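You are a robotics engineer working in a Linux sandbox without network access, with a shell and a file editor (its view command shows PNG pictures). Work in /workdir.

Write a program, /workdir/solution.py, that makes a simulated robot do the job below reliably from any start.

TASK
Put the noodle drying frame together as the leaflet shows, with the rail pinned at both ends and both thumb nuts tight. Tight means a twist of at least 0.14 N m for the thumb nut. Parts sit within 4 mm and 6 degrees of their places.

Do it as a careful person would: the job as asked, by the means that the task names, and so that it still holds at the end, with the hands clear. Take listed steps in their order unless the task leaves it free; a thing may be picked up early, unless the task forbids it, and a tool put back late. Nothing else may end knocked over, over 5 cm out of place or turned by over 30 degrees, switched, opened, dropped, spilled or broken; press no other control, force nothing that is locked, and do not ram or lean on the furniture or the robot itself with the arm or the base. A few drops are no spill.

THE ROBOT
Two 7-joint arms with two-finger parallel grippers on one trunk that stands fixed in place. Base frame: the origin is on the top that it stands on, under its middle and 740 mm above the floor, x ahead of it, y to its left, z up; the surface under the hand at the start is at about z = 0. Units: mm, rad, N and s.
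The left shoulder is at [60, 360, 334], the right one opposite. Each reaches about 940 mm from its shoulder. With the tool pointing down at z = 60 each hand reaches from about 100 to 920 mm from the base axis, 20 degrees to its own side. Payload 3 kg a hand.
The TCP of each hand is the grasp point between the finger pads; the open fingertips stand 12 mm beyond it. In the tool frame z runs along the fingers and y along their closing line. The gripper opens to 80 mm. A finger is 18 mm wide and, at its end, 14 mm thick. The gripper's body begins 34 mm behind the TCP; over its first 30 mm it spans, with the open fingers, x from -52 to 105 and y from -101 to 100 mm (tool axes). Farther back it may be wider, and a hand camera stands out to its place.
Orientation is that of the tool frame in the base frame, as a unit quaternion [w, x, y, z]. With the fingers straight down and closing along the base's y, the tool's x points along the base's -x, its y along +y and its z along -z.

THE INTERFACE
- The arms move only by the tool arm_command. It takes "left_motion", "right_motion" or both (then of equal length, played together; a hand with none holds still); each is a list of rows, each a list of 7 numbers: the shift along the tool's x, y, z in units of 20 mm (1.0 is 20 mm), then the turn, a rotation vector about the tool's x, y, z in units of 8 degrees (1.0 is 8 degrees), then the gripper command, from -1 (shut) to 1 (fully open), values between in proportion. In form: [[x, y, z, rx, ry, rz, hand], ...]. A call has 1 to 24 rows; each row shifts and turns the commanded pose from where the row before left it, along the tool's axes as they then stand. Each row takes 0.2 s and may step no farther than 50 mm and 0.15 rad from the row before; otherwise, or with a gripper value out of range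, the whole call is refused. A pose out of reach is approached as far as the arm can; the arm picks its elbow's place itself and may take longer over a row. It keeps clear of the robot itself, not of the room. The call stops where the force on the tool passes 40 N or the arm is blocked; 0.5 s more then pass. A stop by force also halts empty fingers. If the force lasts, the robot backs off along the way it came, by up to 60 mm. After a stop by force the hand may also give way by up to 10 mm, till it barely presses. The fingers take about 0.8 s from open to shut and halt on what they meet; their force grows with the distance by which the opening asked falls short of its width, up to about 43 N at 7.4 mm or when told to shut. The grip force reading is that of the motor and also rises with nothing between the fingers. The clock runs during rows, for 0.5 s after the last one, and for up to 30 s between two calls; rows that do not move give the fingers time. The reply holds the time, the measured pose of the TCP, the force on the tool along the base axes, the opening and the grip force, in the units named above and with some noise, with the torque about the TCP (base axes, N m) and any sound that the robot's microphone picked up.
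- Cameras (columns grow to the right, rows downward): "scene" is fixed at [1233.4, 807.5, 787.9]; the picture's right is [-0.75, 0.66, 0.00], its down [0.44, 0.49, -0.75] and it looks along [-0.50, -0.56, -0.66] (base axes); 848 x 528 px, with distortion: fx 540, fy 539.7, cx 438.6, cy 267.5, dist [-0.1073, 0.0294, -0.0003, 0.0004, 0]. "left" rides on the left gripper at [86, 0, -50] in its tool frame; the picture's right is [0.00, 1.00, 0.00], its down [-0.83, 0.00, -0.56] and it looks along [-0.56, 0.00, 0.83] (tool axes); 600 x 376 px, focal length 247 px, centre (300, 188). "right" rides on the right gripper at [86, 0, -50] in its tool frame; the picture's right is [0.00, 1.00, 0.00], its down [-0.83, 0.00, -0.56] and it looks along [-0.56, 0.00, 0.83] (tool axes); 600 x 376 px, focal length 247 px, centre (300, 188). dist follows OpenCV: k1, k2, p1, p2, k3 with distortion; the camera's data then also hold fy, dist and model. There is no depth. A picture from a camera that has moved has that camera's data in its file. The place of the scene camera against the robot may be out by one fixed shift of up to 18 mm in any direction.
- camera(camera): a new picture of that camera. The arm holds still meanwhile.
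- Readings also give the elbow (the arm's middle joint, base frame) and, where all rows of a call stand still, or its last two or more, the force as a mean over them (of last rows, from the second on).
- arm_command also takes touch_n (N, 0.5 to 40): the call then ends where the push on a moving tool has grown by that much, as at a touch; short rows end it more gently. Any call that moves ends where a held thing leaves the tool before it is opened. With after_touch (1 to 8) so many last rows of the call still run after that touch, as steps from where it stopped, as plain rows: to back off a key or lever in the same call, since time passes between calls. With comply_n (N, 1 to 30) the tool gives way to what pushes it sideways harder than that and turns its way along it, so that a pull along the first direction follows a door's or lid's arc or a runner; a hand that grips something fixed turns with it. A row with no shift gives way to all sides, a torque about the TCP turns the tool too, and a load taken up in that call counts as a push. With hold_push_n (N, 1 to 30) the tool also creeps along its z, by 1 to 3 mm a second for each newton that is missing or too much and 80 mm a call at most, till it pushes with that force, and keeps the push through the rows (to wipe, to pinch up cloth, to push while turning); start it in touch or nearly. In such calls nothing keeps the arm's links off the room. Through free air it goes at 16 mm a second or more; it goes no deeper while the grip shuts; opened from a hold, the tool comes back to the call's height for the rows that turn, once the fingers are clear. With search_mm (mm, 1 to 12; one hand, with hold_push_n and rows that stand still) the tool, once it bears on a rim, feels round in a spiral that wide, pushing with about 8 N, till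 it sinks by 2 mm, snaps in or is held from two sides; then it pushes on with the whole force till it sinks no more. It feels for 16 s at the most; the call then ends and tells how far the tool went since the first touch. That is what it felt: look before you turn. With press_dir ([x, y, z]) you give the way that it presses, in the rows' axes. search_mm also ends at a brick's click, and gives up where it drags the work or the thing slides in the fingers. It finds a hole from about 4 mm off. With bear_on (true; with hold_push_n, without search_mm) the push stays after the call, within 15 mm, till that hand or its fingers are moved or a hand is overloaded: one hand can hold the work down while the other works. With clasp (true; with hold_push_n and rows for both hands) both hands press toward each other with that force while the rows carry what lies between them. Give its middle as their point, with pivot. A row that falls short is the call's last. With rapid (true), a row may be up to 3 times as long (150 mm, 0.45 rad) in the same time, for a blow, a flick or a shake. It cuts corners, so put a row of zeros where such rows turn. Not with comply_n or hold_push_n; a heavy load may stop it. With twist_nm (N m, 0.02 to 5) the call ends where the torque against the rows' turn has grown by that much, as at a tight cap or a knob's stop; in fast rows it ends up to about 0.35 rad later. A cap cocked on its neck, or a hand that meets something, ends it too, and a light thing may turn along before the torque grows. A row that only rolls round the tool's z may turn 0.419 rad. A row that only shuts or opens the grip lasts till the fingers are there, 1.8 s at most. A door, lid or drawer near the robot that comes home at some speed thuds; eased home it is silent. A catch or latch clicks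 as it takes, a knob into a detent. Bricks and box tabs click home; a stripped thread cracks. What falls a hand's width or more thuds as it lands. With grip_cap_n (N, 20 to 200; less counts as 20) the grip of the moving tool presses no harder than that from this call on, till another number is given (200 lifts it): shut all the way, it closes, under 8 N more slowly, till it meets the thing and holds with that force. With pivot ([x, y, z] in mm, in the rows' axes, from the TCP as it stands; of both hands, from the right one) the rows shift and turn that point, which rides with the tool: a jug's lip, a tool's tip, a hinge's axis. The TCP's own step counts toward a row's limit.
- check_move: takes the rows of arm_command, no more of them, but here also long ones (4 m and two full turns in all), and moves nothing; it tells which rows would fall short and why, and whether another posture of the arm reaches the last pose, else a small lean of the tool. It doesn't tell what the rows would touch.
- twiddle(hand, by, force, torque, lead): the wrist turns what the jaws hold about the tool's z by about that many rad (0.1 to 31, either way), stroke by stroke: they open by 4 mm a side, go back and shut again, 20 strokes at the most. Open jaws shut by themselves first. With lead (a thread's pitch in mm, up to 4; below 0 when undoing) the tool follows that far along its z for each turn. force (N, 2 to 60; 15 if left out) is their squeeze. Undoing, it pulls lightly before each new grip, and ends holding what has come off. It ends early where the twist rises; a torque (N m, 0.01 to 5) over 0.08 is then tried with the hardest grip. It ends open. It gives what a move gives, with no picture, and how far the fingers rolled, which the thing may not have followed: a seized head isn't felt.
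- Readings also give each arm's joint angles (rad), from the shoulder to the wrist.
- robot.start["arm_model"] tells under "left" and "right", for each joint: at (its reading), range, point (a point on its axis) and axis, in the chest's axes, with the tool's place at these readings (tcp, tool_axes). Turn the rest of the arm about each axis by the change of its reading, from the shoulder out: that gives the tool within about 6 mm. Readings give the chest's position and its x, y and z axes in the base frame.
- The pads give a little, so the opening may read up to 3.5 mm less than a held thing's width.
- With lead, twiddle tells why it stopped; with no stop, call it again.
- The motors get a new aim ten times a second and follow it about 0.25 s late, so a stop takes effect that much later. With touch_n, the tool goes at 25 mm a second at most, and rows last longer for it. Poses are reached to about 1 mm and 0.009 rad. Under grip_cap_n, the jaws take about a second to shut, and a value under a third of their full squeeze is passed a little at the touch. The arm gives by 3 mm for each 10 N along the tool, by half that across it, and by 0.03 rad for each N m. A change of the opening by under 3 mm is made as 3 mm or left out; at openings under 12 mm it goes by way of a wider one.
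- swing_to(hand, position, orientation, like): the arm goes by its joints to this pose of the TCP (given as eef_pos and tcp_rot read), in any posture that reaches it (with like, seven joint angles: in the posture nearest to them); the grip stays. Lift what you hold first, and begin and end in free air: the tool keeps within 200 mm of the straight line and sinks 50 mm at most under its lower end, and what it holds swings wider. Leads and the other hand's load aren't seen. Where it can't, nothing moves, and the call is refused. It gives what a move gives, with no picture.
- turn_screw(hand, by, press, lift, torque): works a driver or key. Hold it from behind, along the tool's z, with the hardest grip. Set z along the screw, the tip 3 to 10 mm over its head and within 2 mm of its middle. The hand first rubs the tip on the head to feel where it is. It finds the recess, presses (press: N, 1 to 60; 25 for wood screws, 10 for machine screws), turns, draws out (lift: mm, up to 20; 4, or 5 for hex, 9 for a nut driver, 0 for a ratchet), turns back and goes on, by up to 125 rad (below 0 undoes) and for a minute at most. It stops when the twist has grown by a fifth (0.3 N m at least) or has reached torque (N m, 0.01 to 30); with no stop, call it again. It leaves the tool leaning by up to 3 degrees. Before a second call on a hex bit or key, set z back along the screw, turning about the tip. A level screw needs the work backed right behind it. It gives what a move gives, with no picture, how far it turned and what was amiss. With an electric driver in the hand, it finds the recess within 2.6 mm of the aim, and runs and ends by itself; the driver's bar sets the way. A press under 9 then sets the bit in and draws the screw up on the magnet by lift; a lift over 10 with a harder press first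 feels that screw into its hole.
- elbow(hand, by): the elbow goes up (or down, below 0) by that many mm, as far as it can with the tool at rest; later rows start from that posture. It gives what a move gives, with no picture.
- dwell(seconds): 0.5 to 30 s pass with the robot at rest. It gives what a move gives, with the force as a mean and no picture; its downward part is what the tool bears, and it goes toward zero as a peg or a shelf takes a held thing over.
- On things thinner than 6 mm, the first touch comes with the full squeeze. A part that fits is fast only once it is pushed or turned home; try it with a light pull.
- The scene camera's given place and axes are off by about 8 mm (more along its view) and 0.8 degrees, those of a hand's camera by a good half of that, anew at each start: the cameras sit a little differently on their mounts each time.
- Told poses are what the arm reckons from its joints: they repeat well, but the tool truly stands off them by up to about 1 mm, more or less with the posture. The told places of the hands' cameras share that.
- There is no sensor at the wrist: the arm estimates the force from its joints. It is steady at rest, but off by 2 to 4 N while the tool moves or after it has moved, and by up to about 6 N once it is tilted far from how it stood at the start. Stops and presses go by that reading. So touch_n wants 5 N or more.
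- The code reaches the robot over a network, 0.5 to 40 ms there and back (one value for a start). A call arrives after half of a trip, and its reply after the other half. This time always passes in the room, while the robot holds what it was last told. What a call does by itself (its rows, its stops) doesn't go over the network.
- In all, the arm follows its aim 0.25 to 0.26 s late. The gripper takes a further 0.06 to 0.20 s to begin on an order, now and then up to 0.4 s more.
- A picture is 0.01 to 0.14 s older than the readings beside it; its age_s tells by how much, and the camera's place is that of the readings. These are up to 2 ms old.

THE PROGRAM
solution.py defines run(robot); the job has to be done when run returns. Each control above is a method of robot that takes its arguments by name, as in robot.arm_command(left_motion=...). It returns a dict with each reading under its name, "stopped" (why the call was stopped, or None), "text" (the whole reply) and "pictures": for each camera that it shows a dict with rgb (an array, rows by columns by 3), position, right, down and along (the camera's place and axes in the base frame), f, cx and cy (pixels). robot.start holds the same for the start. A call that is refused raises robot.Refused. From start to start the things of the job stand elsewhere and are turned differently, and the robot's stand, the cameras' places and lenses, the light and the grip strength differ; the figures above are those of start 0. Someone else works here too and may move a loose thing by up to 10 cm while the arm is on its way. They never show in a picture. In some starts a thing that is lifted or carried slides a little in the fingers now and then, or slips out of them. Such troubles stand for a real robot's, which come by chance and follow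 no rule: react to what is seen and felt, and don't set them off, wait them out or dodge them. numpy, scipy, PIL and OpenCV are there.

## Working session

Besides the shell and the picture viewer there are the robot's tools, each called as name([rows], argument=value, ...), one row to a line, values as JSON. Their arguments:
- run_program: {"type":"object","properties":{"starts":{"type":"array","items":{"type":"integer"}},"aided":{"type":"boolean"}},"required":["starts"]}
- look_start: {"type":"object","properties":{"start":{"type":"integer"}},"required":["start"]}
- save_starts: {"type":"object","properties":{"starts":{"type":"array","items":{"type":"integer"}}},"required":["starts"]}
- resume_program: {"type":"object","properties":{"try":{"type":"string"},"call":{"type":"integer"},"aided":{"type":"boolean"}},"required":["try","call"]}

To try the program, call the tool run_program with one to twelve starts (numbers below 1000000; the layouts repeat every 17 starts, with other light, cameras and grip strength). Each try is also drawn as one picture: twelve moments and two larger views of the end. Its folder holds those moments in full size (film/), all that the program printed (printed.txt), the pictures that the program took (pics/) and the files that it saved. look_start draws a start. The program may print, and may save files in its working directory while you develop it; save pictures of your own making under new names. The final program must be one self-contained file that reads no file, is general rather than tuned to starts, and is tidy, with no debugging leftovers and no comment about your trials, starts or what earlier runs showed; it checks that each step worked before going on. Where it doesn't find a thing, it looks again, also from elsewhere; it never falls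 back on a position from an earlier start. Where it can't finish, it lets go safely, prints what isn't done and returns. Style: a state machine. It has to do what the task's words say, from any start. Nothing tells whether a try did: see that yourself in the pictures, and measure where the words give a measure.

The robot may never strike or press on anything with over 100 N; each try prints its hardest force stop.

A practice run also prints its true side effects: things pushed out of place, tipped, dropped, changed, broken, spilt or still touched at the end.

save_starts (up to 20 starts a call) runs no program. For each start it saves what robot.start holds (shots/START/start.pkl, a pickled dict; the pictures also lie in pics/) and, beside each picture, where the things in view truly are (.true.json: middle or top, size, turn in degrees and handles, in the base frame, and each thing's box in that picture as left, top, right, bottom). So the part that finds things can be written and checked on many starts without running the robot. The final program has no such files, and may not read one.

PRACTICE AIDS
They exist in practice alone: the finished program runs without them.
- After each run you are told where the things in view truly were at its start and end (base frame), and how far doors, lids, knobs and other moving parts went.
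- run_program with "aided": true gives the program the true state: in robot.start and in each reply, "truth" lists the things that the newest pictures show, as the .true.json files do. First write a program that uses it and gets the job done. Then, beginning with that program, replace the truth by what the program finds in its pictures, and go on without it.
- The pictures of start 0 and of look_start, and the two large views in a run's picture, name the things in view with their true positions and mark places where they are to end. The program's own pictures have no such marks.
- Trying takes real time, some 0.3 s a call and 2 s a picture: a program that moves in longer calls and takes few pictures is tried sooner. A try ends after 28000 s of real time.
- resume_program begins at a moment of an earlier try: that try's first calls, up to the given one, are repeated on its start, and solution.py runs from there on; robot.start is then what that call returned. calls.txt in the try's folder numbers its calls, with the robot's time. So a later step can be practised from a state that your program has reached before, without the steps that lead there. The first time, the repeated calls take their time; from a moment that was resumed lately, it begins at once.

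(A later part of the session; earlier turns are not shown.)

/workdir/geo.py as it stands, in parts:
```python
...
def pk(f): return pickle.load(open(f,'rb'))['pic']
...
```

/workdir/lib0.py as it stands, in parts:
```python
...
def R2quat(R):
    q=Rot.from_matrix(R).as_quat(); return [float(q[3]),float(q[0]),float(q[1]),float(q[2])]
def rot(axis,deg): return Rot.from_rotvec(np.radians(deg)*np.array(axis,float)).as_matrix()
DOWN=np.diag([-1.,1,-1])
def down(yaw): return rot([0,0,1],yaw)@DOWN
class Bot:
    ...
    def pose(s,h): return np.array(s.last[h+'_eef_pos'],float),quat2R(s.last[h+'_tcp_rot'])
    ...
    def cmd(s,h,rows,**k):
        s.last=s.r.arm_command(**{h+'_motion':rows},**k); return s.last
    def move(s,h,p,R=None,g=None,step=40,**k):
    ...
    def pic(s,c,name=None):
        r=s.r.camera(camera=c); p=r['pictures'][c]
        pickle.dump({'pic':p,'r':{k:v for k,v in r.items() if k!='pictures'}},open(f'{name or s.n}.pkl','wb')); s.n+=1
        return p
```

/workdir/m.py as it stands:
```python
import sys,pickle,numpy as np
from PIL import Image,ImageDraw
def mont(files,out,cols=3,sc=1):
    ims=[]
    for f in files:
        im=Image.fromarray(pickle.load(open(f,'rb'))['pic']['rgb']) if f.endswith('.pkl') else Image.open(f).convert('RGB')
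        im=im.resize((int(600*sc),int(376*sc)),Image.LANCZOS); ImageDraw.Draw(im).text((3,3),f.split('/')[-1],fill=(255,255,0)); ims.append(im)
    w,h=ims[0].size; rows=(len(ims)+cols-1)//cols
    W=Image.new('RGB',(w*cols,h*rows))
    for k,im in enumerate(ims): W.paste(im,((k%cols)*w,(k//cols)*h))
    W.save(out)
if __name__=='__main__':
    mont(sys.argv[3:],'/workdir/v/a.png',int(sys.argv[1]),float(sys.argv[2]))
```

View /workdir/v/b.png

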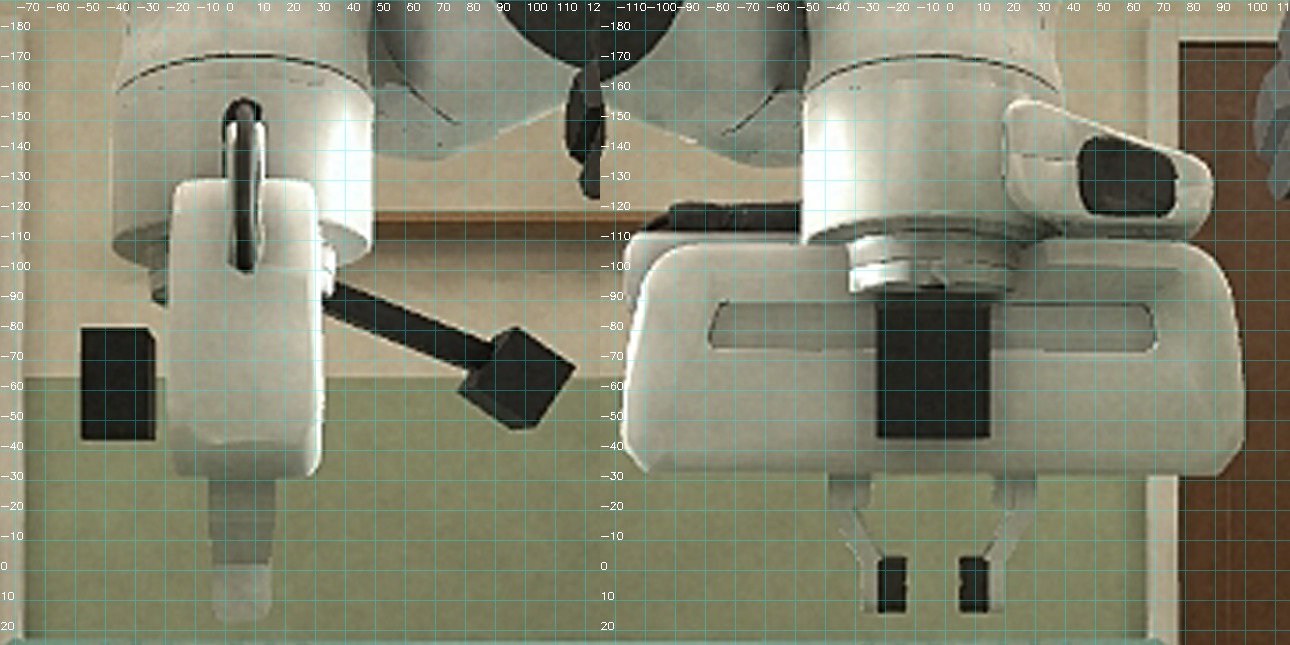

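```bash
cd /workdir
cat > e3.py <<'E'
def run(robot):
    b=Bot(robot)
    def show(r,h='left',t=''): 
        b.last=r; p,R=b.pose(h); print(t,r['time'],r['stopped'],r[h+'_eef_pos'],np.round(np.degrees(Rot.from_matrix(R@DOWN.T).as_rotvec()),2),r[h+'_ft_force'])
    b.move('left',[640,250,130],down(0))
    for i in range(3): show(robot.dwell(seconds=.5),t='dwell')
    for ax in range(3):
        for st,n in ((.3,6),(-.6,4),(1.2,2)):
            o=[]
            for i in range(n):
                row=[0,0,0,0,0,0,1]; row[ax]=st/20
                r=b.cmd('left',[row]); o.append((r['time'],r['left_eef_pos']))
            print(ax,st,o)
    for st,n in ((.2,5),(-.5,3)):
        for i in range(n): show(b.cmd('left',[[0,0,0,0,st/8,0,1]]),t='ry%g'%st)
    def swing(h,p,R,like=None):
        r=robot.swing_to(hand=h,position=list(map(float,p)),orientation=R2quat(R),**({'like':like} if like else {})); b.last=r
        p1,R1=b.pose(h); print('swing',r['time'],np.round(p1-p,1),np.round(np.degrees(Rot.from_matrix(R1@R.T).as_rotvec()),2),r[h+'_joint angles'],r['stopped'])
    k=0
    for (p,yaw,tx,ty) in [([640,130,200],0,0,0),([640,130,170],70,0,0),([640,200,150],-90,0,0),([700,130,120],0,0,-20),([600,230,130],-170,0,-25),([640,330,110],-170,0,-25),([700,330,120],-90,0,0),([660,560,100],-170,0,-25),([669,660,80],-90,-20,0),([669,643,60],-90,0,0),([669,643,90],0,0,0),([720,330,90],0,0,-20),([760,260,70],0,0,-20),([760,200,110],-170,0,-35),([790,130,100],-190,0,-35),([800,90,75],-20,0,-30),([740,20,100],-30,0,-20)]:
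        R=rot([1,0,0],tx)@rot([0,1,0],ty)@down(yaw)
        try: swing('left',np.array(p,float),R)
        except robot.Refused as e: print('refused',e); continue
        b.cmd('left',[[0,0,0,0,0,0,1]]); b.pic('left',f'q{k}'); k+=1
    swing('left',np.array([640,350,300.]),down(0))
    for (p,yaw,tx,ty) in [([640,0,150],0,0,0),([640,50,150],80,20,0),([640,0,150],-60,0,0),([640,-250,170],0,0,0),([640,-250,120],80,0,0),([640,-150,100],-13,0,0)]:
        R=rot([1,0,0],tx)@rot([0,1,0],ty)@down(yaw)
        try: swing('right',np.array(p,float),R)
        except robot.Refused as e: print('refused',e); continue
        b.cmd('right',[[0,0,0,0,0,0,1]]); b.pic('right',f'r{k}'); k+=1
E
cat lib0.py e3.py > solution.py
python3 - <<'E'
from geo import *
for g in ('1','0.5','0','-0.5','-1'):
    p=pk(f'runs/004_start0/g{g}.pkl'); print(p['position'],p['right'],p['down'],p['age_s'])
E
```

```text
[553.5 180.4 179.9] [-4.0e-04  1.0e+00  3.9e-03] [ 0.823  -0.0019  0.5681] 0.048
[553.5 180.4 179.9] [-4.0e-04  1.0e+00  3.9e-03] [ 0.823  -0.0019  0.5681] 0.034
[553.5 180.4 179.9] [-4.0e-04  1.0e+00  3.9e-03] [ 0.823  -0.0019  0.5681] 0.02
[553.5 180.4 179.8] [-4.0e-04  1.0e+00  3.9e-03] [ 0.823  -0.0019  0.568 ] 0.039
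[553.5 180.4 179.8] [-5.0e-04  1.0e+00  3.9e-03] [ 0.8231 -0.0018  0.568 ] 0.03
```

run_program(starts=[0], aided=true)

```text
start 0: the program ran to its end; ended at 112 s after 118 calls; force stops 0; side effects: none; picture: runs/005_start0/film.png
truly, at the start (base frame, mm): frame plank middle [641.0, 121.0, 14.0], turned 84.0 degrees; frame upright middle [718.0, 329.0, 8.0], turned 1.0 degrees; notched arm middle [669.0, 643.0, 11.0], turned 90.0 degrees; locking pin middle [787.0, 139.0, 9.0], turned -140.0 degrees; frame upright middle [710.0, 417.0, 8.0], turned 14.0 degrees; notched arm middle [657.0, 548.0, 11.0], turned 70.0 degrees; locking pin middle [833.0, 271.0, 24.0], turned -141.0 degrees; frame rail middle [750.0, 127.0, 10.0], turned 87.0 degrees; drying rod middle [611.0, -346.0, 16.0], turned 167.0 degrees; drying rod middle [620.0, -307.0, 16.0], turned 167.0 degrees; drying rod middle [631.0, -264.0, 16.0], turned 167.0 degrees; drying rod middle [640.0, -223.0, 16.0], turned 167.0 degrees; drying rod middle [650.0, -182.0, 16.0], turned 167.0 degrees; drying rod middle [659.0, -141.0, 16.0], turned 167.0 degrees; thumb nut middle [870.0, 23.0, 8.0], turned 16.0 degrees; thumb nut middle [838.0, 87.0, 8.0], turned 0.0 degrees
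truly, at the end (base frame, mm): frame plank middle [640.0, 121.0, 14.0], turned 85.0 degrees; frame upright middle [718.0, 329.0, 8.0], turned 1.0 degrees; notched arm middle [653.0, 654.0, 11.0], turned 114.0 degrees; locking pin middle [787.0, 139.0, 9.0], turned -140.0 degrees; frame upright middle [710.0, 417.0, 8.0], turned 14.0 degrees; notched arm middle [657.0, 548.0, 11.0], turned 70.0 degrees; locking pin middle [833.0, 271.0, 24.0], turned -141.0 degrees; frame rail middle [778.0, 36.0, 10.0], turned 114.0 degrees; drying rod middle [611.0, -346.0, 16.0], turned 167.0 degrees; drying rod middle [620.0, -307.0, 16.0], turned 167.0 degrees; drying rod middle [631.0, -264.0, 16.0], turned 167.0 degrees; drying rod middle [640.0, -223.0, 16.0], turned 167.0 degrees; drying rod middle [650.0, -182.0, 16.0], turned 167.0 degrees; drying rod middle [659.0, -141.0, 16.0], turned 167.0 degrees; thumb nut middle [870.0, 23.0, 8.0], turned 16.0 degrees; thumb nut middle [838.0, 87.0, 8.0], turned 0.0 degrees
4, 0.1, 0.5]
swing 38.0 [ 0.6  0.9 -0.5] [0.   0.23 0.  ] [0.34, 0.379, 0.037, 1.911, -0.017, 0.857, 0.387] None
swing 41.5 [-0.1 -0.6  0. ] [-0.03 -0.16  0.21] [1.072, 0.562, -0.756, 1.906, 0.501, 0.869, 1.285] None
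swing 46.1 [0. 0. 0.] [ 0.08  0.08 -0.16] [-0.131, 0.438, 0.415, 2.018, -0.258, 0.738, -1.133] None
swing 49.4 [-0.4 -0.4  0.1] [-0.11  0.19 -0.02] [0.958, 0.698, -0.6, 1.916, 0.592, 0.363, 0.003] None
swing 53.2 [-0.2 -0.1 -0.2] [-0.09 -0.18 -0.14] [-0.103, 0.332, 0.216, 2.337, -1.196, 0.112, -1.712] None
swing 55.7 [0.3 0.1 0.2] [ 0.02 -0.04 -0.13] [-0.3, 0.443, 0.213, 2.253, -1.11, 0.042, -1.995] None
swing 58.9 [-0.1  0.3  0.3] [ 0.24 -0.08 -0.  ] [-0.384, 0.611, 0.466, 1.852, -0.386, 0.766, -1.281] None
swing 62.7 [ 0.4 -0.4  0.1] [ 0.21 -0.01  0.03] [-1.293, 0.862, 0.894, 2.037, -1.314, 0.361, -2.466] None
swing 65.9 [ 0.1  0.5 -0.5] [ 0.05  0.07 -0.09] [-1.189, 1.098, 0.899, 1.464, -0.545, 1.105, -1.833] None
swing 68.6 [-0.1  0.5 -1.2] [ 0.08 -0.08 -0.08] [-0.956, 0.873, 0.595, 1.672, -0.644, 0.799, -1.637] None
swing 72.2 [ 0.  -0.1  0.1] [-0.23 -0.23 -0.11] [-0.19, 0.709, -0.274, 1.712, 0.267, 0.754, -0.599] None
swing 75.1 [-0.1  0.5  0.4] [ 0.07 -0.04  0.25] [0.251, 0.613, -0.178, 2.018, 0.316, 0.18, -0.173] None
swing 77.7 [ 0.2 -0.3  0.3] [0.21 0.08 0.15] [0.382, 0.764, -0.229, 1.806, 0.288, 0.253, -0.021] None
swing 81.2 [ 0.2 -0.1  0. ] [ 0.03 -0.05 -0.  ] [0.007, 0.714, 0.15, 1.775, -1.286, 0.155, -1.642] None
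swing 83.2 [ 0.2  0.8 -0.1] [-0.04  0.31  0.13] [-0.031, 0.874, 0.36, 1.567, -1.295, 0.354, -2.028] None
swing 87.2 [0.3 0.1 0.4] [-0.12  0.24  0.19] [0.822, 1.047, -0.536, 1.473, 0.588, 0.286, -0.243] None
swing 88.9 [-0.1  0.2  0.1] [0.12 0.06 0.14] [0.89, 0.904, -0.485, 1.538, 0.367, 0.494, -0.192] None
swing 92.3 [ 0.5 -1.1  0.2] [-0.23  0.11 -0.11] [0.173, 0.129, -0.161, 1.99, 0.028, 1.025, -0.002] None
swing 94.2 [ 0.3  0.7 -0.5] [0.23 0.11 0.  ] [0.545, 0.616, 0.012, 1.663, -0.005, 0.862, 0.559] None
swing 97.5 [ 0.1 -0.2 -0.1] [0.12 0.01 0.19] [0.059, 0.728, 0.586, 1.714, -0.117, 0.621, -0.822] None
swing 102.0 [ 0.1 -0.  -0.1] [ 0.31  0.08 -0.  ] [0.808, 0.637, -0.295, 1.663, 0.234, 0.874, 1.464] None
swing 105.2 [-0.3  0.2  0.1] [ 0.   -0.11  0.  ] [-0.281, 0.379, 0.483, 2.059, -0.255, 0.756, 0.36] None
swing 108.0 [ 0.4 -0.2  0.4] [-0.01 -0.16  0.02] [-0.686, 0.681, 0.909, 2.025, -0.756, 0.81, -0.721] None
swing 111.4 [ 0.5  0.1 -0.2] [-0.1   0.13 -0.21] [0.525, 0.546, -0.182, 1.955, 0.152, 0.658, 0.478] None
```

```bash
cd /workdir; head -21 runs/005_start0/printed.txt | cut -c1-230; python3 m.py 4 .75 runs/005_start0/q{4,5,7,8,11,12,13,14,15,16}.pkl runs/005_start0/r{20,22}.pkl
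```

```text
left t 1.8 to [640 250 130] err [-0.1  0.  -0.6] [0.   0.11 0.  ] F [0.7, -0.1, -1.0] gap 79.9 q [0.127, 0.415, 0.059, 2.068, -0.038, 0.661, 0.213]
dwell 2.8 None [639.6, 250.1, 129.4] [0. 0. 0.] [0.9, 0.0, -0.3]
dwell 3.8 None [639.6, 250.1, 129.4] [0. 0. 0.] [1.0, 0.1, -0.2]
dwell 4.8 None [639.6, 250.1, 129.4] [0. 0. 0.] [0.7, 0.0, -0.2]
0 0.3 [(5.5, [639.6, 250.1, 129.4]), (6.2, [639.6, 250.1, 129.4]), (6.9, [639.6, 250.1, 129.4]), (7.6, [638.5, 250.0, 129.5]), (8.3, [638.5, 250.1, 129.4]), (9.1, [638.5, 250.1, 129.4])]
0 -0.6 [(9.8, [638.5, 250.1, 129.5]), (10.5, [639.3, 250.0, 129.3]), (11.2, [639.4, 249.9, 129.4]), (11.9, [640.9, 250.2, 129.4])]
0 1.2 [(12.6, [639.5, 249.9, 129.4]), (13.5, [638.0, 249.9, 129.5])]
1 0.3 [(14.2, [638.0, 249.8, 129.6]), (14.9, [638.8, 250.7, 129.3]), (15.6, [638.8, 250.6, 129.3]), (16.3, [638.0, 251.3, 129.2]), (17.0, [637.9, 251.2, 129.2]), (17.7, [638.8, 251.8, 130.3])]
1 -0.6 [(18.4, [638.2, 251.1, 129.0]), (19.1, [638.3, 251.2, 129.1]), (19.9, [637.9, 250.2, 129.8]), (20.6, [638.6, 249.3, 129.7])]
1 1.2 [(21.3, [638.4, 251.1, 129.9]), (22.0, [638.5, 252.5, 129.8])]
2 0.3 [(22.7, [638.5, 252.4, 129.7]), (23.4, [638.5, 252.4, 129.8]), (24.1, [638.3, 252.4, 128.4]), (24.8, [638.3, 252.4, 128.5]), (25.5, [638.3, 252.4, 128.5]), (26.2, [638.5, 252.1, 127.5])]
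2 -0.6 [(26.9, [638.6, 252.2, 128.6]), (27.7, [638.5, 252.1, 129.4]), (28.4, [638.5, 252.1, 129.3]), (29.1, [638.5, 252.0, 130.5])]
2 1.2 [(29.8, [638.3, 252.1, 129.2]), (30.5, [638.5, 252.1, 128.1])]
ry0.2 31.2 None [638.5, 252.1, 128.2] [0. 0. 0.] [1.1, 0.7, -0.5]
ry0.2 31.9 None [638.5, 252.1, 128.2] [0. 0. 0.] [1.1, 0.7, -0.4]
ry0.2 32.6 None [638.5, 252.1, 128.0] [0.  0.8 0. ] [0.8, 0.3, -0.9]
ry0.2 33.3 None [638.6, 252.1, 128.1] [0.   0.69 0.  ] [0.8, 0.2, -0.9]
ry0.2 34.0 None [638.6, 252.1, 128.1] [0.   0.69 0.  ] [0.9, 0.3, -0.7]
ry-0.5 34.8 None [638.6, 252.1, 128.1] [0.   0.69 0.  ] [0.7, 0.4, -0.8]
ry-0.5 35.5 None [638.5, 252.0, 128.2] [0. 0. 0.] [0.9, 0.1, -1.7]
ry-0.5 36.2 None [638.3, 252.1, 128.1] [ 0.   -0.46  0.  ] [0.4, 0.1, 0.5]
```

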